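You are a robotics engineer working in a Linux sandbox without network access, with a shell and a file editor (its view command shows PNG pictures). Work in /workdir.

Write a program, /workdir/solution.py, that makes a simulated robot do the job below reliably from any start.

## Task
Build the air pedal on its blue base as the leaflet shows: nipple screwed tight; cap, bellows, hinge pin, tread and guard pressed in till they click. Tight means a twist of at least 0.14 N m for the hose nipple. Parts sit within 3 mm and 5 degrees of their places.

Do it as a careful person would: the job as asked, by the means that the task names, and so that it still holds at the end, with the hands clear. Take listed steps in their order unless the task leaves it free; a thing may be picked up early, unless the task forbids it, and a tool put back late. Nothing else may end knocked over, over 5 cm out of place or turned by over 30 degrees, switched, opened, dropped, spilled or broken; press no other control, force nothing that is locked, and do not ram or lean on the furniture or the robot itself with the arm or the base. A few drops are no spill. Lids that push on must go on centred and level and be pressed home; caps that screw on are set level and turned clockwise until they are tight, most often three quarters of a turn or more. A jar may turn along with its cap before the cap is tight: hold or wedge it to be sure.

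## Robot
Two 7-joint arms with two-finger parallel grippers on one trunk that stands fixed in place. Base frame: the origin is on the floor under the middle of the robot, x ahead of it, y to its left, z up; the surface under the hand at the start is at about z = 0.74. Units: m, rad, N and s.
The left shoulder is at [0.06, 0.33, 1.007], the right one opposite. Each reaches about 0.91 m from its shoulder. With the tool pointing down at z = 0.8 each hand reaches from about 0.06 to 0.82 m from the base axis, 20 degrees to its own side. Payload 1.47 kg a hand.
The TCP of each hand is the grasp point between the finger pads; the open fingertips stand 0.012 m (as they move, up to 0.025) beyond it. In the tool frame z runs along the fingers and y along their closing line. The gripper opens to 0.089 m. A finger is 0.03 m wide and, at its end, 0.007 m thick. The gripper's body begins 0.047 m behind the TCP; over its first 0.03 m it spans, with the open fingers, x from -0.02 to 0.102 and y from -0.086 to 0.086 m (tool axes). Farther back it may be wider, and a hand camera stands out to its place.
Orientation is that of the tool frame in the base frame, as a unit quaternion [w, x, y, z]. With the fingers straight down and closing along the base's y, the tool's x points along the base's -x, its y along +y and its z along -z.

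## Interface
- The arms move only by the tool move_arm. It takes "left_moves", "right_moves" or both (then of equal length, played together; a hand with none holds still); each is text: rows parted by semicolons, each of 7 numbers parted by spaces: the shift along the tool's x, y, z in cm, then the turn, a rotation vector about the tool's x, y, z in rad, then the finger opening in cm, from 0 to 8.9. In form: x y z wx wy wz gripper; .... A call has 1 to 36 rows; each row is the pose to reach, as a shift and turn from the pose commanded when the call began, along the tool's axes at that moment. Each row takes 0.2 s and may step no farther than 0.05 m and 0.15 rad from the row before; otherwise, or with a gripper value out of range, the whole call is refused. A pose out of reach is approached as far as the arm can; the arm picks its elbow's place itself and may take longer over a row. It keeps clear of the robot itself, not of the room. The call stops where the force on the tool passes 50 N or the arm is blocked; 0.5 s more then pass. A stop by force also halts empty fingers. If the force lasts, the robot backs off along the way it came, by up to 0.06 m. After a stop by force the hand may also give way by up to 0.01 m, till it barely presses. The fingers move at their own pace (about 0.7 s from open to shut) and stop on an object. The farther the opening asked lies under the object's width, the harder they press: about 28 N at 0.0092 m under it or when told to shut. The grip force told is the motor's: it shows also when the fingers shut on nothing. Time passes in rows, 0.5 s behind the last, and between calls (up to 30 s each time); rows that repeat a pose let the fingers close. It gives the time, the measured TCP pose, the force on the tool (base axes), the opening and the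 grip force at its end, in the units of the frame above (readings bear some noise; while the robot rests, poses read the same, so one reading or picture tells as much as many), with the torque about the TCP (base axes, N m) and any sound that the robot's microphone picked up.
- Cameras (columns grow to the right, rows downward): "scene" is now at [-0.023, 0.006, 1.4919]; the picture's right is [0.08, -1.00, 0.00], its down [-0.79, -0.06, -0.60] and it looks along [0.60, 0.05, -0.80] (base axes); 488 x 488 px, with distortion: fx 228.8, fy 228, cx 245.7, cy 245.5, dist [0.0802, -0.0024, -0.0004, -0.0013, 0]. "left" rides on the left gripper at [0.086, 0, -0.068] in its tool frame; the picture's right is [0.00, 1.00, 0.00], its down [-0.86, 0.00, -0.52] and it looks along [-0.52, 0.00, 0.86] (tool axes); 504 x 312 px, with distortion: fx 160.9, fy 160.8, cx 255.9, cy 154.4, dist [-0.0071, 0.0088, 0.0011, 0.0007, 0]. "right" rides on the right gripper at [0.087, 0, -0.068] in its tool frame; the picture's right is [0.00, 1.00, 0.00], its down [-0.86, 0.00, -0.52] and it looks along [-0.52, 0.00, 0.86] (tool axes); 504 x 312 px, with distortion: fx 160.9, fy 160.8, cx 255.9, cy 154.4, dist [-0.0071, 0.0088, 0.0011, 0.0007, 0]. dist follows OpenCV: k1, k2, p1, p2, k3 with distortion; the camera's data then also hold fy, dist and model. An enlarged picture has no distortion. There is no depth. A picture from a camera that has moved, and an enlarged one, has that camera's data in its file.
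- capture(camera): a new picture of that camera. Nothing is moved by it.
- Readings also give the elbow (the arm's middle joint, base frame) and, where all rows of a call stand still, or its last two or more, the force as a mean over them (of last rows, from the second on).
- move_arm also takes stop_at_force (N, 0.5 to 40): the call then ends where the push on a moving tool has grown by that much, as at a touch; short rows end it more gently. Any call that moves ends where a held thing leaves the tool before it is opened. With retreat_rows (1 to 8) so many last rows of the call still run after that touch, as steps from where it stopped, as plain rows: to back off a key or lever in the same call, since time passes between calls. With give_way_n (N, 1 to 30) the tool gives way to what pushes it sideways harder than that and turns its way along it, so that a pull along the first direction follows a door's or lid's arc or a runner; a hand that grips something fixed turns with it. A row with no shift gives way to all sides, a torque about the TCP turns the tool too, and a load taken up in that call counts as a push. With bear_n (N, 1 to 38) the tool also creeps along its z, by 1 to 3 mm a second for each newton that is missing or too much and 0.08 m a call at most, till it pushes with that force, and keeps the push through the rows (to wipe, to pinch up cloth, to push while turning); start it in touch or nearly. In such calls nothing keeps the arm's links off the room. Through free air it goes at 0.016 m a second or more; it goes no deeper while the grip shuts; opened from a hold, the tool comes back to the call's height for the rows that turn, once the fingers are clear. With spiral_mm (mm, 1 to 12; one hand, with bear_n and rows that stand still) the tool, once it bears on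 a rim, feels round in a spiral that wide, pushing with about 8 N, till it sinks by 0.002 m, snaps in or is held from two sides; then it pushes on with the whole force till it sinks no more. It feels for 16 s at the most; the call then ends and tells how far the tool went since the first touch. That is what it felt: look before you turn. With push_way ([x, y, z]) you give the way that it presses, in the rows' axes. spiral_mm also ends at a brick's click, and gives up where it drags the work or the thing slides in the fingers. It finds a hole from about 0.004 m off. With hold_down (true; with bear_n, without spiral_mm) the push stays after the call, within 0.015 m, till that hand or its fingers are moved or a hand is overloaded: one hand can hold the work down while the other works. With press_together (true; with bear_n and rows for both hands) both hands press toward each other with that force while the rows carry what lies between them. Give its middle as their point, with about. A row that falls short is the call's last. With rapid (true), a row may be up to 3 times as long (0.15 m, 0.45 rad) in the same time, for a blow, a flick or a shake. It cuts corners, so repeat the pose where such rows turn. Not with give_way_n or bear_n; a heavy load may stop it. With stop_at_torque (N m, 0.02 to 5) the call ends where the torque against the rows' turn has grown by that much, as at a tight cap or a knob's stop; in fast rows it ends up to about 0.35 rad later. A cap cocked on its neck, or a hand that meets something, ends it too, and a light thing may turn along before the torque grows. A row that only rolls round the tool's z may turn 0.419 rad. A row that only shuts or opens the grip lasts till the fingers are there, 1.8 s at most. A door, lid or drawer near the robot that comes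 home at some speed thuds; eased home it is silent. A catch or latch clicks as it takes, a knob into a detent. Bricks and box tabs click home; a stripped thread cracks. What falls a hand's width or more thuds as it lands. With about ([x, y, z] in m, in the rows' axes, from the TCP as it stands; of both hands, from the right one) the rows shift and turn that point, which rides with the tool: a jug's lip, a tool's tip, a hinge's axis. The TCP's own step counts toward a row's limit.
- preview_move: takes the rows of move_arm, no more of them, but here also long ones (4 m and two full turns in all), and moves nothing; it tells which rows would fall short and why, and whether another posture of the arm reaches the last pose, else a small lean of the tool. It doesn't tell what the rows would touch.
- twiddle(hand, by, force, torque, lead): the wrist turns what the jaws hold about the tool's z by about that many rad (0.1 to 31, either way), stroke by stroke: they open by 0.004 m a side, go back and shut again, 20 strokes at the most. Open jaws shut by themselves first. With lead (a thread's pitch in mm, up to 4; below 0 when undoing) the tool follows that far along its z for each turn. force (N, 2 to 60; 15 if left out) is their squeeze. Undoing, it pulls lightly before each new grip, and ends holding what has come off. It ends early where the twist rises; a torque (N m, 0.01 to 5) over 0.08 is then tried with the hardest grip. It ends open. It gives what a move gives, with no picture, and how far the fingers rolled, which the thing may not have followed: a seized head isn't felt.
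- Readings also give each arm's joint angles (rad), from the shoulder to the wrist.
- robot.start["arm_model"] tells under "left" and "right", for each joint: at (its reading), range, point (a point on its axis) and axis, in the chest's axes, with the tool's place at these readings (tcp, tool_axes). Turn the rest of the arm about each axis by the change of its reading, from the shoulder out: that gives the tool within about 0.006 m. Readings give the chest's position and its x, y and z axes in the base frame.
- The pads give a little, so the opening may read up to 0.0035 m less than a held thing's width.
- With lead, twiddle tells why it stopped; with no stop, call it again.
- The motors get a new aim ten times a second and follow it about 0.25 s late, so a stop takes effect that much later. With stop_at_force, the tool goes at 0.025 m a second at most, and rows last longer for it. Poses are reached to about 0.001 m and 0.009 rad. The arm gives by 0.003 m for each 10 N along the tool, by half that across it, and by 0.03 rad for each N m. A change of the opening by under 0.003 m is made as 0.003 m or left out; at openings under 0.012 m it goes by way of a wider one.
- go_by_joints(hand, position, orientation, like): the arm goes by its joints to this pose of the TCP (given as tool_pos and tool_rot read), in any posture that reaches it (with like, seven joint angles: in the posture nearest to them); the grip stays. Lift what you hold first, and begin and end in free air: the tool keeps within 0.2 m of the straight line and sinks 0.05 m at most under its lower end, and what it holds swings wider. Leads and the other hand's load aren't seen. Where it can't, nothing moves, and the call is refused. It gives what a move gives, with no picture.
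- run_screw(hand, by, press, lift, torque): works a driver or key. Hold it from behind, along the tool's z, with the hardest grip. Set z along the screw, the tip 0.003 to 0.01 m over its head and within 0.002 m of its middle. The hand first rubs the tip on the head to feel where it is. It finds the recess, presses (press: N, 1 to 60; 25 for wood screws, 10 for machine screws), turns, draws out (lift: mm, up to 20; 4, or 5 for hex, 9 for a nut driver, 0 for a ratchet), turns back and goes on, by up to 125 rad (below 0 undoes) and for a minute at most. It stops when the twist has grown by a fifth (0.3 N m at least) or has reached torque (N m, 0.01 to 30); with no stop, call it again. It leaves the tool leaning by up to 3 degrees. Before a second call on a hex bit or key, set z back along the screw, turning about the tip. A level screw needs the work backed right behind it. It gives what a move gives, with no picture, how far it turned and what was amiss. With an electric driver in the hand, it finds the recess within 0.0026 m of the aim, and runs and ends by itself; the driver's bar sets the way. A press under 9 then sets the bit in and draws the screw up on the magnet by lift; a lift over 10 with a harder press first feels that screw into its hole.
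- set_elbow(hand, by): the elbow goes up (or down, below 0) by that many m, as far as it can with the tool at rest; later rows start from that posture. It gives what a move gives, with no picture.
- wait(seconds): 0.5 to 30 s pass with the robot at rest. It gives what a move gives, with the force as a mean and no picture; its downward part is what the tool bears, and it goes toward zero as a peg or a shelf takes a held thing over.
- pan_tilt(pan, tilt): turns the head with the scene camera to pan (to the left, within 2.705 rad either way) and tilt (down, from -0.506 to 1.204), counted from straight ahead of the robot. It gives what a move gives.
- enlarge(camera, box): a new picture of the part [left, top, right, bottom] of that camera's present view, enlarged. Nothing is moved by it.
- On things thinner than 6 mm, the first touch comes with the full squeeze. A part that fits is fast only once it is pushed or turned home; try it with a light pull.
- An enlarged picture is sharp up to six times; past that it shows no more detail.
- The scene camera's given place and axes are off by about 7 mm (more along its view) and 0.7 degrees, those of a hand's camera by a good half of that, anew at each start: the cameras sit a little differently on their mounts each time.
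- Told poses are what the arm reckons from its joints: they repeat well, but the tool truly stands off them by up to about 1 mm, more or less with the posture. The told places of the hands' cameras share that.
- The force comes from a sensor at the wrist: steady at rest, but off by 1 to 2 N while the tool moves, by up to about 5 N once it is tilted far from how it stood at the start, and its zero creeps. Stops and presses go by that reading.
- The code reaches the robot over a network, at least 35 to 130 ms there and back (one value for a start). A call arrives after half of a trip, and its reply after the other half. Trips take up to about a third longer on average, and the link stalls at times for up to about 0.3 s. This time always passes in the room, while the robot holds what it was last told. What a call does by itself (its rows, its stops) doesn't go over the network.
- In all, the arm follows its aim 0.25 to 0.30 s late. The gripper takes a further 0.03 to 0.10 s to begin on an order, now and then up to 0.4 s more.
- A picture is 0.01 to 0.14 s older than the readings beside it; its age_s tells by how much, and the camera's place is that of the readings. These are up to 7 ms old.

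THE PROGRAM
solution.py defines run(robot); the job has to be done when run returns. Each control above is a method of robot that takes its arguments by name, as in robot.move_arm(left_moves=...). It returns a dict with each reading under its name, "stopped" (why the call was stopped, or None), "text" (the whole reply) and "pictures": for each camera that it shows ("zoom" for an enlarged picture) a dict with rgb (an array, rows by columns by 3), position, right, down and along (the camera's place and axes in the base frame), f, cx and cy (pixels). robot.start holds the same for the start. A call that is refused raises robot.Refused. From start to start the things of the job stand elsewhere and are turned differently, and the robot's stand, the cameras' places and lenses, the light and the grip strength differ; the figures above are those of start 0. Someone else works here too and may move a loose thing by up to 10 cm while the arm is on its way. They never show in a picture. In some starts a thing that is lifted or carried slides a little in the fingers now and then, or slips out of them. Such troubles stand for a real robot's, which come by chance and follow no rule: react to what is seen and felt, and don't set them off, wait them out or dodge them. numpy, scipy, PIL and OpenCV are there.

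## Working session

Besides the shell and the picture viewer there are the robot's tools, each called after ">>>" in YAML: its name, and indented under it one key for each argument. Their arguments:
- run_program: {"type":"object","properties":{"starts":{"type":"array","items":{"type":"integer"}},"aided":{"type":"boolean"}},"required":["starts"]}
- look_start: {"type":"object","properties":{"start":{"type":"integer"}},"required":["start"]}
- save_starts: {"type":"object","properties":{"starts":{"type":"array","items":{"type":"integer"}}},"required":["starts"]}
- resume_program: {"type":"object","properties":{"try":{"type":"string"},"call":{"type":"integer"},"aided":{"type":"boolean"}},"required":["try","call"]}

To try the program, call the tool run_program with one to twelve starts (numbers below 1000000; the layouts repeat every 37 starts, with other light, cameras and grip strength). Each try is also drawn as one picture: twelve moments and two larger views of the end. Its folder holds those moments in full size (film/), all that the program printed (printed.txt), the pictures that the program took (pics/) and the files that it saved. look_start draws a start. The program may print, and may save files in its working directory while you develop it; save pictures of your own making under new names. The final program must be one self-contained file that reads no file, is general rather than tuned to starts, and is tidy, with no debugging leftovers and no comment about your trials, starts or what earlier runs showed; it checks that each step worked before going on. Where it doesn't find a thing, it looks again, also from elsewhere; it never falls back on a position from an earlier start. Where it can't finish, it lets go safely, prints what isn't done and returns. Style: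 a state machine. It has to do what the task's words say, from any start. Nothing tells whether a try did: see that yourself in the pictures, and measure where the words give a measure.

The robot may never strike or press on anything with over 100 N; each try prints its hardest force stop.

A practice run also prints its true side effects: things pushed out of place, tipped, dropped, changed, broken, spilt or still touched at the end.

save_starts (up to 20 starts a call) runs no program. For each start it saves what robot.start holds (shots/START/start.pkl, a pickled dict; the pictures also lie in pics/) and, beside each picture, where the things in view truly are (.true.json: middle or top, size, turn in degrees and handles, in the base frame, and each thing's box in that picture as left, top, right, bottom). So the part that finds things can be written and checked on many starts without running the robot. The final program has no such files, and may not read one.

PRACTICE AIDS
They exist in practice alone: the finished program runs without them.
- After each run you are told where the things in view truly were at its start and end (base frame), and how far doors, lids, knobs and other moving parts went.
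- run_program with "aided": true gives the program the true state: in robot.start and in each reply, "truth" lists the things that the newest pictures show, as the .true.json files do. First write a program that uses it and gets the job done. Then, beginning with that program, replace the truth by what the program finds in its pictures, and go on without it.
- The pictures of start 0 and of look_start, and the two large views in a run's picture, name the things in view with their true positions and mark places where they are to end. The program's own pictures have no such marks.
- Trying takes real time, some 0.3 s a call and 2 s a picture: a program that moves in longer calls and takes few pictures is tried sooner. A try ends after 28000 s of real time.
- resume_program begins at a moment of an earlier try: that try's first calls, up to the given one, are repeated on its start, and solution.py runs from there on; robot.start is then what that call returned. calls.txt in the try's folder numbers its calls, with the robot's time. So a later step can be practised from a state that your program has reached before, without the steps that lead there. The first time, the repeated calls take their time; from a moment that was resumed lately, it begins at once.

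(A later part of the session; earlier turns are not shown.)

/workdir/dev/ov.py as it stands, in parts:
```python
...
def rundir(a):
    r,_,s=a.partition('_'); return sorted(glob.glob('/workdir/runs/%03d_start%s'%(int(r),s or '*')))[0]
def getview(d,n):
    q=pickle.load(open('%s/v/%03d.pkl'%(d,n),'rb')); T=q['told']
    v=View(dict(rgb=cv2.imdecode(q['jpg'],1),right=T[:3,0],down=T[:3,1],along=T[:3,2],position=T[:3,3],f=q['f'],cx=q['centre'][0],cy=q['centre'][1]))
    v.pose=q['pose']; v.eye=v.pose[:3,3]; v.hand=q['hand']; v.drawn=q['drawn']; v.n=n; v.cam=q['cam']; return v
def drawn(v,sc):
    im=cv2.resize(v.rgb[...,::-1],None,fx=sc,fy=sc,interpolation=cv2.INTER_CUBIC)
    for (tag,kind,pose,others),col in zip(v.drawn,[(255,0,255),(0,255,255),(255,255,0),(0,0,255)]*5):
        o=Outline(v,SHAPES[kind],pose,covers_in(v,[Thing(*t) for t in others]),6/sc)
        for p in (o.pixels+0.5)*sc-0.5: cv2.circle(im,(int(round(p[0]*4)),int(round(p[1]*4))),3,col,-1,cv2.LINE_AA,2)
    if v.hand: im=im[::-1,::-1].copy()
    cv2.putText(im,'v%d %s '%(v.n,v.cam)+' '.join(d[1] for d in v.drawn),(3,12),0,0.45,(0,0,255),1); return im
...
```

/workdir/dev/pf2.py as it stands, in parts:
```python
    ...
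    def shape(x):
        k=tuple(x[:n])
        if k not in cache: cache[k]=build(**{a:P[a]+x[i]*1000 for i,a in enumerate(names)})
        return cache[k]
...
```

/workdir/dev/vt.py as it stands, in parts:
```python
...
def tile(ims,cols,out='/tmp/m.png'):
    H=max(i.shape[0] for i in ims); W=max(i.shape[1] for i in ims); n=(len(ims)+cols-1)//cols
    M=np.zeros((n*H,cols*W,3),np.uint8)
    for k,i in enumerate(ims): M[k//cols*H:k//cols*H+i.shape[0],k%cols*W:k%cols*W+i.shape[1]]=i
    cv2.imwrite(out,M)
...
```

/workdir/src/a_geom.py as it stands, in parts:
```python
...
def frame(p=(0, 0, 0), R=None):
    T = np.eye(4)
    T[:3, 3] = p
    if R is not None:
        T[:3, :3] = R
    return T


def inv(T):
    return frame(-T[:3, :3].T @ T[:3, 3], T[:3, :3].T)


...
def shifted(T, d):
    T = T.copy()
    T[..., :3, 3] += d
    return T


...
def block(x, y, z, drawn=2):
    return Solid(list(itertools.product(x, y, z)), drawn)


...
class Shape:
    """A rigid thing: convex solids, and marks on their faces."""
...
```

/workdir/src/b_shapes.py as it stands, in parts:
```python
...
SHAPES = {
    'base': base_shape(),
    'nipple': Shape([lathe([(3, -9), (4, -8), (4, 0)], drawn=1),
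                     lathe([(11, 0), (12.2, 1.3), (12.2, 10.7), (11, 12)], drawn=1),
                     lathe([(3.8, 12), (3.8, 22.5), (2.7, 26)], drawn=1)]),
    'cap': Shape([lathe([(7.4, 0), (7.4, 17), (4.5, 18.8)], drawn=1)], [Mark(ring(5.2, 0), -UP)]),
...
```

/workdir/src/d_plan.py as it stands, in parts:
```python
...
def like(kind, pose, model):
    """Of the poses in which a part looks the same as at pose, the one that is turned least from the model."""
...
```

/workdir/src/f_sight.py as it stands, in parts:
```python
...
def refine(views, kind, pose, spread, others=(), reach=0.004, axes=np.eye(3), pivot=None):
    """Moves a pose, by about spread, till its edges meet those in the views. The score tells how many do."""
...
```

```bash
cd /workdir; awk '/^TAKE step 7/{c++} c==1' runs/034_start8/log.txt | cut -c1-190 | head -90
```

```text
TAKE step 7 tread  [calls 356 views 89 real 1255s] l tilt 0 yaw 89 camv
   plan tread left cost 0.38 w 48 skew 0 tilt 0 yaw 110 camv 
      t: 648.1 l r1 p[330.0 469.6 979.7] F[-0.1 -0.8 0.4] M[0.09 -0.04 0.01] o65.5  
      t: 650.3 l J p[490.2 169.2 830.6] F[0.1 -0.5 0.6] M[0.05 0.00 0.01] o65.5  
      t: 651.4 l r2 p[490.1 169.2 831.0] F[0.1 -0.9 0.8] M[0.11 0.01 0.01] o65.5  
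   seek v89 left tread 1.22 at [489.8 167.5 745.6] moved [-0.1 -1.5 -0.7][-0.1 -0.3 0.3]
      t: 654.7 l r6 p[489.3 167.6 795.1] F[0.1 -0.9 0.6] M[0.12 -0.02 0.01] o65.5  
   refine v90 take_state tread 0.96 [0.1 0.3 0.0][-0.0 0.0 0.0]
   refine v90 take_state tread 0.92 [0.1 0.2 0.1][-0.1 -0.0 0.0]
      t: 655.9 l r1 p[490.4 167.5 791.7] F[0.0 -0.9 0.6] M[0.11 -0.03 0.02] o65.5  
      t: 658.5 l r10 p[489.5 167.8 764.9] F[0.1 -0.9 0.6] M[0.11 -0.02 0.01] o65.5  
      t: 659.8 l r1 p[489.6 167.9 765.2] F[0.3 -0.8 1.0] M[0.11 -0.04 0.02] o44.8  
      t: 661.5 l r5 p[489.3 168.2 815.1] F[0.2 -1.0 0.2] M[0.13 0.01 0.00] o44.8  
SEAT step 7 tread  [calls 364 views 91 real 1275s] l tilt 0 yaw 111 camv
      t: 663.8 l J p[675.2 54.9 845.8] F[0.2 -1.3 0.1] M[0.16 -0.01 0.00] o44.8  
      t: 664.9 l r2 p[675.0 54.9 845.9] F[0.0 -1.1 0.0] M[0.15 -0.02 0.00] o44.8  
   load v91 tread 0.70/0.70 in tool [0.9 2.2 1.5][-0.0 1.0 0.1]
   base v91 left [0.82] at [692.1 53.8 740.1] -2.6 moved [0.0 -0.6 -0.0][-0.2 -0.1 0.2]
   refine v91 align treadle 0.82 [0.2 0.6 0.0][-0.0 -0.3 0.1]
      t: 667.7 l r6 p[675.0 57.5 816.0] F[0.1 -0.9 0.1] M[0.11 -0.02 0.01] o48.1  
   load v92 tread 0.76/0.76 in tool [0.6 -1.1 -1.5][0.1 0.7 0.1]
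   base v92 left [0.74] at [692.1 54.1 740.3] -2.7 moved [0.0 0.4 0.1][0.0 -0.0 -0.0]
   refine v92 align treadle 0.72 [-0.0 0.6 -0.0][-0.0 -0.3 0.2]
      t: 669.5 l r3 p[674.2 56.4 815.2] F[0.1 -0.8 0.0] M[0.10 -0.03 0.01] o48.1  
   load v93 tread 0.82/0.82 in tool [-0.1 -0.1 0.3][0.0 0.0 -0.1]
   base v93 left [0.76] at [692.0 54.1 740.1] -2.7 moved [-0.1 0.0 -0.2][-0.1 0.0 -0.1]
   refine v93 align treadle 0.71 [-0.2 0.7 0.3][-0.0 -0.2 0.1]
      t: 671.0 l r2 p[672.9 57.2 815.2] F[-0.2 -1.1 0.1] M[0.13 -0.06 -0.01] o48.1  
      t: 671.9 l r1 p[673.2 57.1 814.7] F[-0.8 -0.7 2.1] M[0.13 -0.07 0.00] o48.1  
      t: 672.8 l r1 p[673.4 57.0 814.7] F[-1.2 -0.6 4.0] M[0.16 -0.11 0.01] o48.1  
      t: 673.7 l r1 p[673.6 56.9 814.6] F[-1.0 -0.4 5.9] M[0.15 -0.17 0.02] o48.1  
   push depth 9.0 limit 4 -> went 0.6 side [0.7 -0.3 0.0] force 5.8 clicks 2
   short 7.4 off [-0.2 0.2 -0.0][0.2 -0.2 0.3]
      t: 674.5 l r1 p[673.8 56.9 814.8] F[-0.2 -0.9 1.5] M[0.14 -0.07 0.00] o48.1  
   short 7.5 off [-0.1 0.2 0.0][0.2 0.2 0.3]
      t: 675.4 l r1 p[673.8 56.9 814.8] F[0.0 -1.0 1.3] M[0.13 -0.06 0.00] o48.1  
      t: 676.5 l r2 p[675.7 56.5 815.7] F[0.2 -0.8 0.3] M[0.10 0.00 0.01] o48.1  
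      t: 677.4 l r1 p[675.6 56.6 814.0] F[0.2 -1.0 0.2] M[0.11 0.00 0.01] o48.1  
      t: 678.2 l r1 p[675.6 56.4 813.2] F[0.9 -2.0 0.3] M[0.13 -0.04 0.02] o48.1  
      t: 679.1 l r1 p[676.0 56.2 812.3] F[-0.4 -1.0 3.3] M[0.12 -0.05 0.02] o48.1  
      t: 680.0 l r1 p[675.9 56.2 812.1] F[0.1 -0.9 4.5] M[0.14 -0.09 0.02] o48.1  
   push depth 9.0 limit 4 -> went 3.6 side [0.2 -0.3 0.0] force 4.2 clicks 2
   short 4.9 off [2.1 -0.6 -0.0][-0.2 -0.2 0.3]
      t: 680.9 l r1 p[675.9 56.2 812.4] F[-0.4 -1.0 1.8] M[0.15 -0.05 0.01] o48.1  
   short 5.2 off [2.0 -0.6 -0.0][-0.2 0.0 0.3]
      t: 681.8 l r1 p[676.0 56.3 814.8] F[0.0 -1.2 0.2] M[0.15 -0.03 0.00] o48.1  
      t: 682.9 l r2 p[671.6 56.4 815.3] F[0.2 -1.1 0.1] M[0.16 -0.01 0.01] o48.1  
      t: 683.8 l r1 p[671.8 56.4 814.8] F[0.2 -0.9 0.8] M[0.13 -0.04 0.01] o48.1  
      t: 684.7 l r1 p[671.9 56.2 814.7] F[-1.6 -0.2 3.6] M[0.13 -0.09 0.03] o48.1  
      t: 685.6 l r1 p[672.1 56.2 814.6] F[-3.4 -0.2 6.2] M[0.14 -0.07 0.02] o48.1  
   push depth 9.0 limit 4 -> went 0.7 side [0.5 -0.2 0.0] force 6.1 clicks 2
   short 7.4 off [-1.8 -0.6 -0.0][-0.2 -0.1 -0.3]
      t: 686.5 l r1 p[671.5 56.2 814.8] F[-0.2 -0.8 1.3] M[0.15 -0.05 0.02] o48.1  
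   short 7.6 off [-2.4 -0.6 -0.0][-0.1 0.0 -0.2]
      t: 687.3 l r1 p[671.6 56.2 814.9] F[-0.4 -0.8 1.1] M[0.13 -0.04 0.01] o48.1  
      t: 688.4 l r2 p[674.1 55.2 814.7] F[0.1 -0.7 0.1] M[0.10 -0.03 0.01] o48.1  
      t: 689.3 l r1 p[674.5 55.2 814.2] F[0.4 -1.1 0.9] M[0.13 -0.03 0.00] o48.1  
      t: 690.2 l r1 p[675.0 55.4 813.7] F[1.9 -0.8 0.6] M[0.08 -0.13 0.02] o48.1  
      t: 691.0 l r1 p[675.4 55.5 812.6] F[2.7 -1.2 2.6] M[0.11 -0.16 0.01] o48.1  
      t: 691.9 l r1 p[675.5 55.5 812.2] F[1.6 -0.6 4.3] M[0.11 -0.16 0.02] o48.1  
   push depth 9.0 limit 4 -> went 2.5 side [1.4 0.3 0.0] force 4.2 clicks 2
   short 5.0 off [1.7 -1.2 -0.0][0.2 -0.2 -0.2]
      t: 692.8 l r1 p[675.7 55.4 812.4] F[1.1 -0.7 1.7] M[0.09 -0.08 0.02] o48.1  
   short 5.1 off [1.8 -1.3 0.0][0.2 0.0 -0.2]
      t: 693.9 l r1 p[675.1 55.1 814.8] F[0.1 -1.1 0.3] M[0.13 -0.02 0.01] o48.1  
      t: 694.9 l r2 p[674.0 58.7 815.7] F[-0.3 -1.0 0.0] M[0.14 -0.07 0.01] o48.1  
      t: 695.8 l r1 p[674.2 58.6 814.8] F[-0.3 -0.7 1.3] M[0.11 -0.06 0.02] o48.1  
      t: 696.7 l r1 p[674.4 58.5 814.7] F[-1.2 -0.6 3.6] M[0.15 -0.12 0.03] o48.1  
      t: 697.6 l r1 p[674.4 58.4 814.6] F[-0.4 -0.5 4.3] M[0.14 -0.15 0.03] o48.1  
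   push depth 9.0 limit 4 -> went 1.1 side [0.4 -0.3 0.0] force 4.3 clicks 2
   short 7.4 off [0.6 1.7 -0.0][0.2 -0.2 -0.2]
      t: 698.5 l r1 p[674.2 58.5 814.8] F[-0.3 -0.9 1.3] M[0.13 -0.12 0.01] o48.1  
   short 7.5 off [0.3 1.8 0.0][0.2 0.0 -0.2]
      t: 699.3 l r1 p[674.2 58.5 814.9] F[-0.1 -1.0 0.9] M[0.13 -0.10 0.01] o48.1  
      t: 700.2 l r1 p[674.2 58.4 814.9] F[-0.3 -1.0 0.8] M[0.14 -0.10 0.01] o48.1  
!! SETBACK the tread does not go in
RECOVER step 7 tread  [calls 401 views 94 real 1372s] l tilt 1 yaw 177 camv
      t: 701.1 l r1 p[674.2 58.5 814.9] F[-0.3 -1.1 0.8] M[0.14 -0.10 0.01] o48.1  
      t: 702.9 l r5 p[673.4 58.5 854.5] F[-0.2 -1.1 0.0] M[0.14 -0.05 0.01] o48.1  
      t: 703.8 r r1 p[330.6 -470.1 980.4] F[1.0 0.2 0.3] M[-0.02 0.15 0.00] o34.0  
SURVEY step 7 tread  [calls 404 views 94 real 1379s] l tilt 1 yaw 177 camv
      t: 707.1 l J p[371.3 462.5 992.0] F[0.2 -1.1 1.1] M[0.15 0.00 0.01] o35.5 STOP heard: thud, thud | stopped (left hand): the held thing left the tool; the commanded pose is now the meas
!! SETBACK the left arm was stopped: stopped (left hand): the held thing left the tool; the commanded pose is now the measured one
RECOVER step 7 tread  [calls 405 views 94 real 1384s] l tilt 0 yaw 97 camv
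      t: 708.2 l r1 p[372.0 462.0 991.8] F[0.2 -0.9 0.6] M[0.11 0.00 0.01] o35.5  heard: thud
      t: 709.0 r r1 p[330.4 -470.2 980.4] F[0.7 0.3 0.2] M[-0.03 0.10 -0.01] o34.0  
SURVEY step 7 tread  [calls 407 views 94 real 1386s] l tilt 0 yaw 97 camv
      t: 710.2 l J p[329.9 470.5 979.9] F[-0.1 -1.5 0.6] M[0.20 -0.03 0.00] o35.5  
   base v94 scene [0.80] at [692.0 54.4 740.1] -2.8 moved [0.0 0.2 0.1][0.2 0.1 -0.1]
   seek v96 scene tread 0.48 at [384.7 455.6 746.3] moved [16.1 -0.0 -0.0][0.0 -0.0 -0.1]
```

```bash
cd /workdir; python3 dev/ov.py 34_8 3 1.0 89-94
```

```text
(no output)
```

View /tmp/m.png

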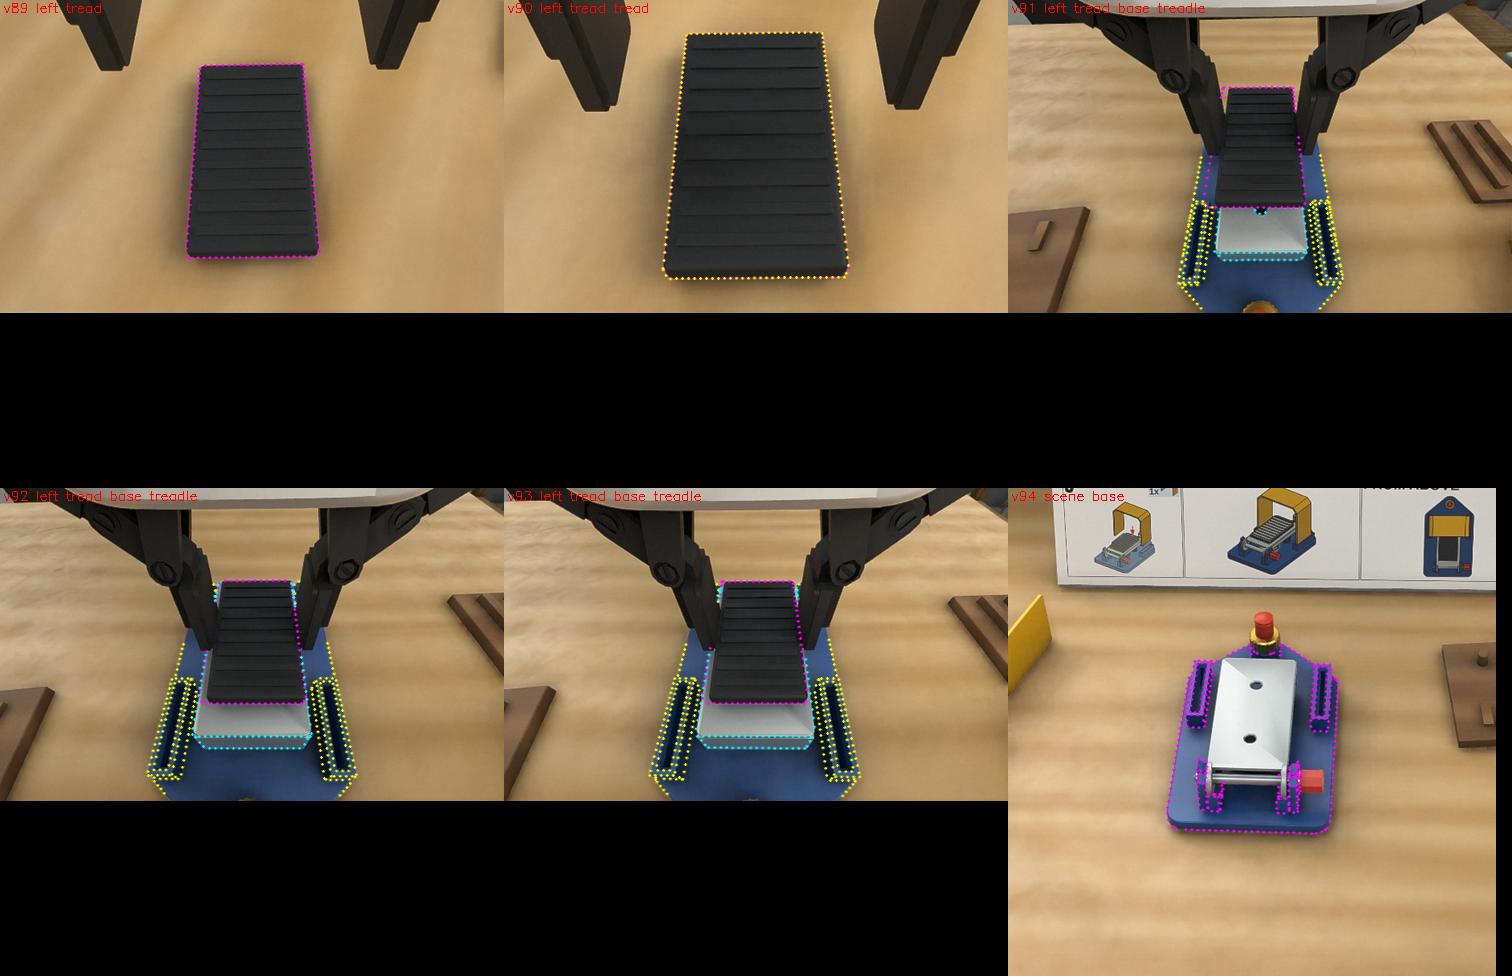

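```bash
cd /workdir; grep -l -i tread runs/0*/printed.txt | head -40; for r in $(ls -d runs/0[12]*); do echo $r $(wc -l < $r/printed.txt) $(wc -l < $r/calls.txt); done
```

```text
runs/003_start0/printed.txt
runs/014_start0/printed.txt
runs/016_start0/printed.txt
runs/026_start0/printed.txt
runs/028_start0/printed.txt
runs/029_start0/printed.txt
runs/032_start3710/printed.txt
runs/032_start3721/printed.txt
runs/033_start0/printed.txt
runs/034_start1/printed.txt
runs/034_start10/printed.txt
runs/034_start12/printed.txt
runs/034_start16/printed.txt
runs/034_start2/printed.txt
runs/034_start21/printed.txt
runs/034_start3/printed.txt
runs/034_start30/printed.txt
runs/034_start33/printed.txt
runs/034_start36/printed.txt
runs/034_start5/printed.txt
runs/034_start8/printed.txt
runs/010_start0 5 12
runs/010_start1 5 12
runs/010_start2 5 12
runs/010_start3 5 12
runs/010_start4 5 12
runs/010_start5 5 12
runs/011_start0 39 11
runs/012_start0 16 15
runs/013_start0 12 18
runs/014_start0 15 22
runs/015_start0 9 17
runs/016_start0 20 46
runs/017_start0 13 36
runs/018_start0 42 87
runs/019_start0 21 106
runs/020_start0 30 87
runs/021_start0 16 104
runs/022_start0 42 108
runs/023_start0 31 193
runs/024_start0 9 161
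runs/025_start0 9 161
runs/026_start0 46 291
runs/027_start0 17 305
runs/028_start0 34 382
runs/029_start0 22 452
```

```bash
cd /workdir; cat runs/028_start0/printed.txt | cut -c1-220; echo; cat runs/029_start0/printed.txt | cut -c1-220; echo; tail -22 runs/026_start0/printed.txt | cut -c1-220; ls runs/028_start0 runs/029_start0
```

```text
plan pin right 2 0.0937602182495235 tilt   0 yaw  140 camv | tilt   0 yaw   91 camv
down r: pos [ 0.5511 -0.2752  0.7759] err [ 0.5 -0.1 -0.3] F [0.2 0.1 0.7] open 0.0337 [' 0.1']  | 
grip r: pos [ 0.5508 -0.2752  0.7763] err [ 0.2 -0.1  0.1] F [ 0.1 -0.1  1.4] open 0.0159 [' 28.4']  | 
lift r: pos [ 0.5502 -0.2753  0.8362] err [-0.4 -0.2  0. ] F [ 0.2  0.1 -0.1] open 0.0159 [' 27.8']  | 
  TRUE pin [0.508, -0.241, 0.817] yaw -87.0 tilt 90 [0.809, 0.825]
[0.0153 0.0153] ['tilt  20 yaw   91 cam^', 'tilt  20 yaw  -88 camv'] [0.0759 0.0759]
brace l: pos [0.5176 0.0607 0.7867] err [-0.2 -0.2  0.3] F [-0.1 -0.1  0.5] open 0.0104 [' 0.0']  | 
push 2.2:0.3(1) 4.1:0.5(1) 6.4:0.4(0) 8.2:0.5(1) 9.8:0.7(1) 12.1:0.6(1) 14.1:0.7(0) 15.4:1.1(0) 18.2:0.5(0) 19.6:0.5(0) 22.0:0.7(0) 24.3:0.4(0) 25.4:0.1(0) 27.6:0.1(0) 29.7:0.3(0) 31.8:0.5(1) 33.9:0.4(0) 35.9:0.1(1) 38.2
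in r: pos [ 0.5211 -0.0619  0.7907] err [ 0.  -2.7 -0.4] F [-1.3 -5.4  2. ] open 0.0159 [' 27.7']  | 
  TRUE treadle [0.57, 0.003, 0.772] yaw -89.0 tilt 0 [0.759, 0.785]
  TRUE pin [0.52, -0.007, 0.772] yaw 147.0 tilt 90 [0.764, 0.781]
  TRUE base [0.593, 0.003, 0.763] yaw -89.0 tilt 0 [0.74, 0.787]
push 0.0:7.7(1) 0.1:11.0(4) 0.1:12.3(3) 0.5:14.2(3) 1.3:13.7(1) 1.7:15.1(3) 2.6:16.2(4) 3.4:17.3(3) 3.9:17.5(3) 5.3:18.4(2) 5.5:18.9(2) 6.6:20.5(3) 6.9:21.8(3) 8.0:22.6(2) 9.0:23.3(2) 9.8:25.0(4) 10.0:24.9(1) 11.4:25.6(2
  TRUE treadle [0.571, 0.01, 0.772] yaw -92.0 tilt 0 [0.759, 0.785]
  TRUE pin [0.519, 0.004, 0.772] yaw 178.0 tilt 90 [0.764, 0.78]
  TRUE base [0.594, 0.008, 0.763] yaw -92.0 tilt 0 [0.74, 0.787]
  TRUE treadle [0.571, 0.007, 0.772] yaw -90.0 tilt 0 [0.759, 0.785]
  TRUE pin [0.52, 0.0, 0.772] yaw -180.0 tilt 90 [0.764, 0.78]
  TRUE base [0.594, 0.007, 0.763] yaw -90.0 tilt 0 [0.74, 0.787]
  TRUE pin [0.52, 0.0, 0.772] yaw 180.0 tilt 90 [0.762, 0.781]
  TRUE tread [0.389, 0.177, 0.746] yaw 147.0 tilt 0 [0.74, 0.753]
  TRUE guard [0.661, 0.289, 0.765] yaw -36.0 tilt 90 [0.74, 0.79]
Traceback (most recent call last):
  File "solution.py", line 992, in run
    L.line(shifted(L.aim,0.01*y)); L.line(shifted(L.aim,0.05*UP)); b.park(R); b.park(L); s.see(['pin','base','tread','guard'])
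                                                                                         ~~~~~^^^^^^^^^^^^^^^^^^^^^^^^^^^^^^^^
  File "solution.py", line 911, in see
    if t.kind in show: print('  TRUE',t.kind,t.raw['centre'],'yaw',t.raw['yaw'],'tilt',t.raw['tilt'],t.raw['foot_top_z'])
                                             ^^^^^
AttributeError: 'Thing' object has no attribute 'raw'

plan tread left 1 0.35266501939050005 tilt   0 yaw   57 camv | tilt   0 yaw -179 camv
down l: pos [0.3888 0.1771 0.7658] err [-0.2  0.1  0.4] F [-0.2 -0.2 -0.4] open 0.0655 [' 0.1']  | 
grip l: pos [0.3886 0.1772 0.7659] err [-0.4  0.2  0.5] F [-0.7  0.1  0.2] open 0.0448 [' 22.2']  | 
lift l: pos [0.3891 0.177  0.8262] err [0.1 0.  0.8] F [-0.6 -0.1 -0.8] open 0.0448 [' 23.0']  | 
  TRUE tread [0.389, 0.177, 0.807] yaw 147.0 tilt 0 [0.8, 0.813]
  TRUE tread [0.576, 0.008, 0.802] yaw -90.0 tilt 1 [0.795, 0.808]
push 1.2:0.2(0) 2.2:0.1(0) 3.1:-0.2(0) 3.1:0.1(0) 4.4:0.4(0) 5.6:0.2(0) 6.9:0.1(0) 8.1:0.2(0) 8.0:0.1(0) 9.1:0.0(0) 10.7:0.3(0) 11.5:0.3(1) 12.8:0.0(1) 13.5:2.8(0) 13.5:4.6(1) 13.6:6.4(2) aim moved [  0.4  -0.2 -16. ] q 
  TRUE treadle [0.571, 0.007, 0.772] yaw -90.0 tilt 0 [0.759, 0.785]
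  TRUE tread [0.577, 0.007, 0.788] yaw -90.0 tilt 0 [0.782, 0.795]
  TRUE treadle [0.571, 0.007, 0.772] yaw -90.0 tilt 0 [0.759, 0.785]
  TRUE tread [0.577, 0.007, 0.788] yaw -90.0 tilt 0 [0.782, 0.795]
push 2.0:0.0(0) 3.3:0.2(0) 5.3:0.5(0) 5.6:2.8(0) 5.7:5.1(2) 5.8:7.8(2) 5.9:10.6(3) 6.0:13.5(4) 6.0:15.8(5) 6.1:18.9(6) 6.2:20.9(6) 7.0:21.8(4)heard: snap aim moved [ -3.3   2.5 -24. ] q [ 0.553  0.623  0.005  1.614 -0.00
  TRUE treadle [0.571, 0.007, 0.772] yaw -90.0 tilt 0 [0.759, 0.785]
  TRUE tread [0.577, 0.007, 0.787] yaw -90.0 tilt 0 [0.781, 0.794]
  TRUE treadle [0.571, 0.007, 0.772] yaw -90.0 tilt 0 [0.759, 0.785]
  TRUE tread [0.577, 0.007, 0.787] yaw -90.0 tilt 0 [0.781, 0.794]
plan guard left 10 0.833131428956579 tilt  46 yaw   54 camv | tilt  44 yaw -179 cam^
down l: pos [0.6139 0.3047 0.7948] err [ 0.6 -0.3  0.4] F [-1.1  1.6 -0.2] open 0.0211 [' 0.0']  | 
grip l: pos [0.6138 0.3052 0.7947] err [0.5 0.2 0.3] F [-0.9  2.2 -0.2] open 0.0033 [' 25.1']  | 
lift l: pos [0.6131 0.3046 0.8551] err [-0.2 -0.4  0.7] F [-1.1  1.4 -1.6] open 0.0030 [' 25.6']  | 
  TRUE guard [0.66, 0.289, 0.825] yaw -36.0 tilt 90 [0.8, 0.85]
  TRUE guard [0.62, 0.007, 0.82] yaw 90.0 tilt 0 [0.773, 0.868]

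  TRUE spring [0.607, 0.016, 0.766] yaw -10.0 tilt 0 [0.751, 0.781]
  TRUE spring [0.673, -0.165, 0.755] yaw -70.0 tilt 0 [0.74, 0.77]
  TRUE base [0.593, 0.003, 0.763] yaw -89.0 tilt 0 [0.74, 0.787]
plan spring left 4 0.9936586017830425 tilt  28 yaw  135 cam^ | tilt  28 yaw  113 cam^
down l: pos [ 0.6736 -0.1656  0.7825] err [-0.2  0.2  0.4] F [0.4 0.8 0.7] open 0.0344 [' 0.1']  | 
grip l: pos [ 0.6737 -0.1655  0.7824] err [-0.1  0.3  0.3] F [0.1 0.6 0.9] open 0.0166 [' 16.5']  | 
lift l: pos [ 0.6733 -0.1655  0.8422] err [-0.5  0.3  0.1] F [0.1 0.5 0.8] open 0.0166 [' 16.2']  | 
  TRUE spring [0.607, 0.016, 0.766] yaw -10.0 tilt 0 [0.751, 0.781]
  TRUE spring [0.673, -0.165, 0.815] yaw -70.0 tilt 0 [0.8, 0.83]
curve 2.4:0.0(0) 4.6:-0.4(0) 6.5:-0.4(0) 7.4:-0.1(0) 9.3:-0.2(0) 11.7:-0.1(0) 14.1:0.0(0) 16.1:-0.1(0) 16.6:2.5(0) 16.5:4.7(2)
  TRUE spring [0.607, 0.016, 0.766] yaw -10.0 tilt 0 [0.751, 0.781]
  TRUE spring [0.608, -0.01, 0.766] yaw -92.0 tilt 0 [0.751, 0.781]
  TRUE base [0.593, 0.003, 0.763] yaw -89.0 tilt 0 [0.74, 0.787]
plan treadle left 0 0.18667336552776903 tilt   0 yaw -179 camv | tilt   0 yaw    1 camv
down l: pos [0.6592 0.154  0.773 ] err [0.2 0.1 0.5] F [-0.3 -0.2  0.3] open 0.0744 [' 0.1']  | 
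grip l: pos [0.6588 0.1542 0.7727] err [-0.2  0.3  0.2] F [-0.1  0.2 -0.4] open 0.0581 [' 27.9']  | 
lift l: pos [0.6589 0.1548 0.8325] err [-0.1  0.9  0. ] F [-0.3 -0.3 -1.1] open 0.0581 [' 28.0']  | 
  TRUE treadle [0.664, 0.155, 0.813] yaw 91.0 tilt 0 [0.8, 0.826]
curve 2.0:0.3(0) 4.1:0.3(0) 4.8:1.2(1) 7.7:0.1(1) 9.5:0.9(1) 12.5:0.0(0) 13.3:0.4(1) 15.3:1.0(1) 17.3:1.0(1) 17.5:3.5(0) 17.8:6.8(1)
  TRUE treadle [0.57, 0.003, 0.772] yaw -89.0 tilt 1 [0.758, 0.786]
  TRUE treadle [0.57, 0.003, 0.772] yaw -89.0 tilt 0 [0.759, 0.785]
  TRUE base [0.593, 0.003, 0.763] yaw -89.0 tilt 0 [0.74, 0.787]
runs/028_start0:
calls.txt
film
film.png
pics
printed.txt
solution.py

runs/029_start0:
calls.txt
film
film.png
pics
printed.txt
solution.py
```

```bash
cd /workdir; cat > /tmp/a.py <<'E'
import sys; sys.argv=sys.argv[:1]
exec(open('/workdir/dev/ov.py').read())
d=rundir('34_8'); ims=[]
for n in (91,92,93):
    v=getview(d,n)
    # rectify to a common camera: same f and centre
    H=np.array([[1100/v.f,0,350-v.centre[0]*1100/v.f],[0,1100/v.f,330-v.centre[1]*1100/v.f],[0,0,1]])
    print(v.f,v.centre,v.hand[1], (inv(v.hand[0])@v.told)[:3,:3].round(3).tolist())
    im=drawn(v,3.0); h,w=im.shape[:2]; ims.append(im[60:h-100,w//2-330:w//2+330])
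tile(ims,3)
E
python3 /tmp/a.py
```

```text
211.2 [249.9 128.3] 0.0448 [[-0.002, -0.856, -0.517], [1.0, -0.001, -0.002], [0.002, -0.517, 0.856]]
215.8 [245.4 120.3] 0.0481 [[-0.002, -0.856, -0.517], [1.0, -0.001, -0.002], [0.002, -0.517, 0.856]]
214.0 [247.4 120.6] 0.0481 [[-0.002, -0.856, -0.517], [1.0, -0.001, -0.002], [0.002, -0.517, 0.856]]
```

View /tmp/m.png

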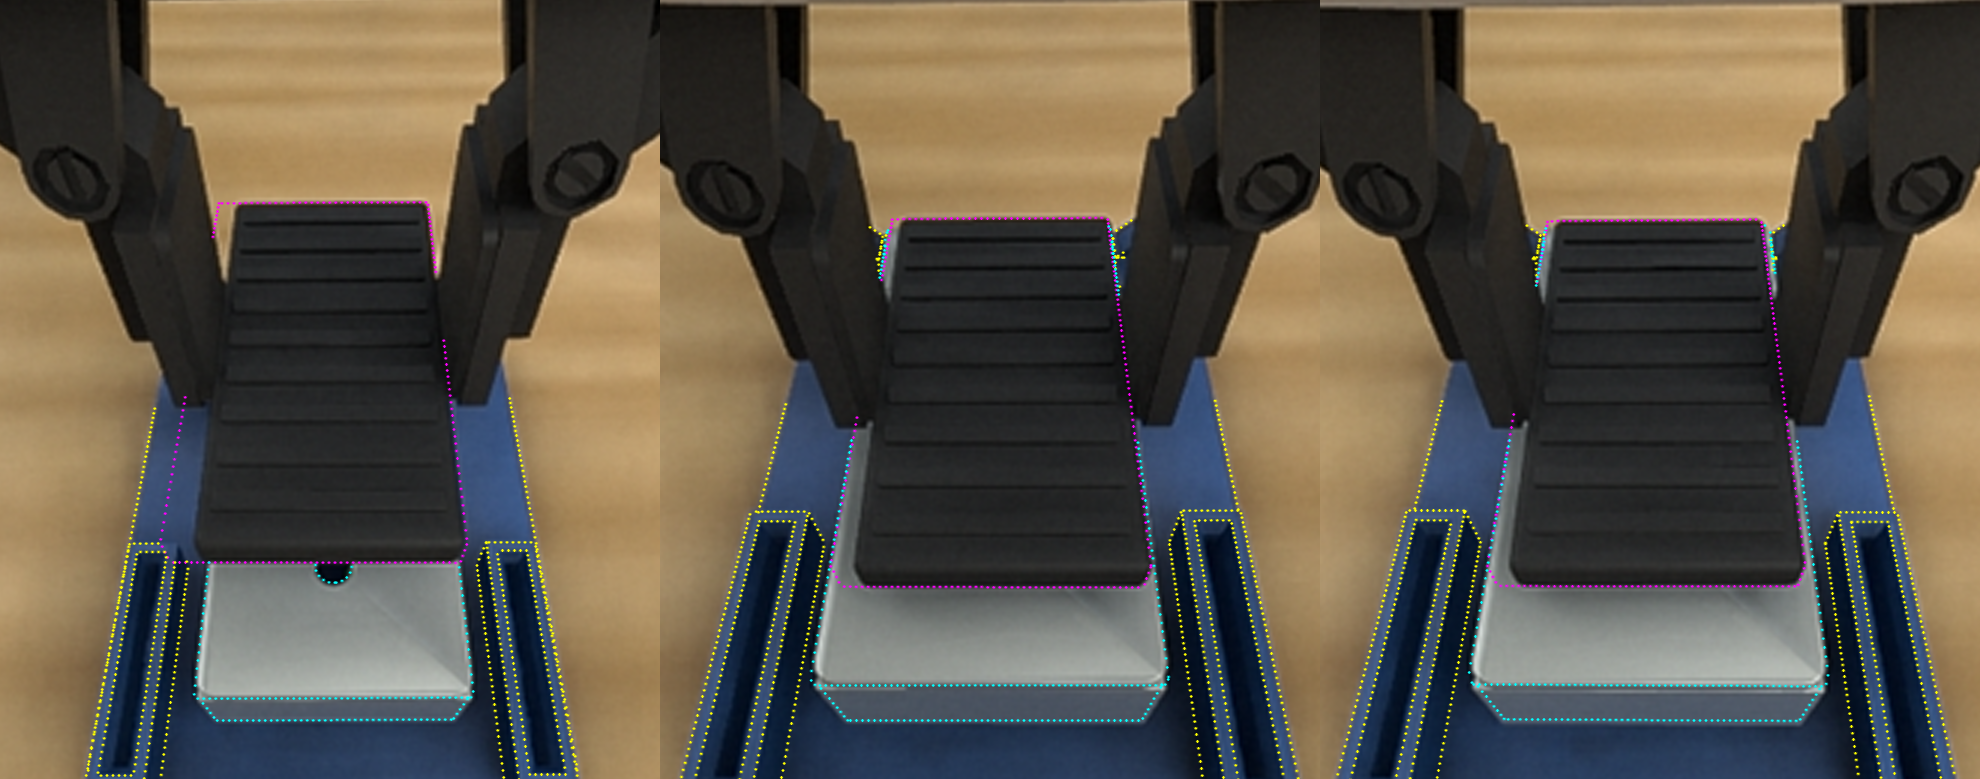

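```bash
cd /workdir; cat > /tmp/a.py <<'E'
import sys; sys.argv=sys.argv[:1]
exec(open('/workdir/dev/ov.py').read())
d=rundir('34_8'); ims=[]
v0=getview(d,90); T0=[x for x in v0.drawn][-1][2]
tool0=frame((0.4896,0.1679,0.7652),v0.hand[0][:3,:3])
print('nominal in tool',(inv(tool0)@T0)[:3,3]*1000)
for n in (91,92,93):
    v=getview(d,n); T=v.drawn[0][2]; H=v.hand[0]
    for w in (24,22.4):
        SHAPES['tread']=Shape([block((-44,44),(-w,w),(2.8,9.8),drawn=1)])
        for dz in (0,3,6,9):
            S=H@like('tread',inv(tool0)@T0,inv(H)@T); S=shifted(S,H[:3,:3]@np.array([-dz*0.001,0,dz*0.001]))
            f=refine([v],'tread',S,(0.003,0.0012,0.003,0.012,0.05,0.012),(),0.002,H[:3,:3])
            P=inv(H)@f.pose
            print(n,w,dz,'%.2f'%f.score,(P[:3,3]*1000).round(1),np.degrees(np.arcsin(P[2,0])).round(1))
E
python3 /tmp/a.py; cat runs/029_start0/calls.txt | sed -n 383,420p | cut -c1-200
```

```text
nominal in tool [ 0.2118 -0.1625 25.835 ]
91 24 0 0.76 [ 0.9  1.4 29.4] -0.2
91 24 3 0.68 [-2.7  0.9 31.5] 0.4
91 24 6 0.76 [-5.9 -0.1 35.5] -2.5
91 24 9 0.62 [-8.5 -0.3 36.8] -1.6
91 22.4 0 0.82 [ 0.  -0.5 30.5] -1.0
91 22.4 3 0.77 [-2.6 -0.5 31.2] 0.5
91 22.4 6 0.77 [-2.9 -0.5 31.6] 0.3
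91 22.4 9 0.52 [-5.  -0.4 32.5] 1.1
92 24 0 0.84 [-0.3 -0.4 30.5] -1.3
92 24 3 0.79 [-2.8 -0.5 31.1] 0.3
92 24 6 0.79 [-3.1 -0.4 31.4] 0.1
92 24 9 0.76 [-3.4 -0.4 31.8] -0.1
92 22.4 0 0.70 [ 2.9 -0.3 26.2] 1.6
92 22.4 3 0.58 [ 0.  -0.  27.5] 2.7
92 22.4 6 0.54 [-2.8  1.  31. ] 0.4
92 22.4 9 0.37 [-7.2  1.7 33.5] 1.0
93 24 0 0.84 [-0.2 -0.4 30.4] -1.2
93 24 3 0.79 [-2.8 -0.4 31.1] 0.3
93 24 6 0.80 [-3.1 -0.4 31.4] 0.1
93 24 9 0.54 [-5.1 -0.3 32.2] 1.0
93 22.4 0 0.71 [ 3.  -0.4 26.3] 1.7
93 22.4 3 0.60 [ 0.3 -0.2 27.2] 2.9
93 22.4 6 0.55 [-2.8  1.  31. ] 0.4
93 22.4 9 0.37 [-7.3  1.6 33.6] 1.2
383 425.2 s enlarge
384 425.2 s enlarge
385 427.5 s go_by_joints
386 429.3 s move_arm
387 429.3 s enlarge
388 430.5 s move_arm
389 431.6 s move_arm
390 432.9 s move_arm
391 432.9 s enlarge
392 436.3 s go_by_joints
393 437.7 s move_arm
394 437.8 s enlarge
395 440.3 s go_by_joints
396 442.7 s go_by_joints
397 443.7 s move_arm
398 443.8 s enlarge
399 444.6 s move_arm
400 445.4 s move_arm
401 446.3 s move_arm
402 447.1 s move_arm
403 447.9 s move_arm
404 448.8 s move_arm
405 449.6 s move_arm
406 450.4 s move_arm
407 451.2 s move_arm
408 452.0 s move_arm
409 452.8 s move_arm
410 453.6 s move_arm
411 454.4 s move_arm
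412 456.0 s move_arm
413 456.8 s move_arm
414 457.6 s move_arm
415 457.7 s enlarge
416 457.7 s enlarge
417 459.1 s move_arm
418 460.4 s move_arm
419 460.4 s enlarge
420 460.4 s enlarge
```

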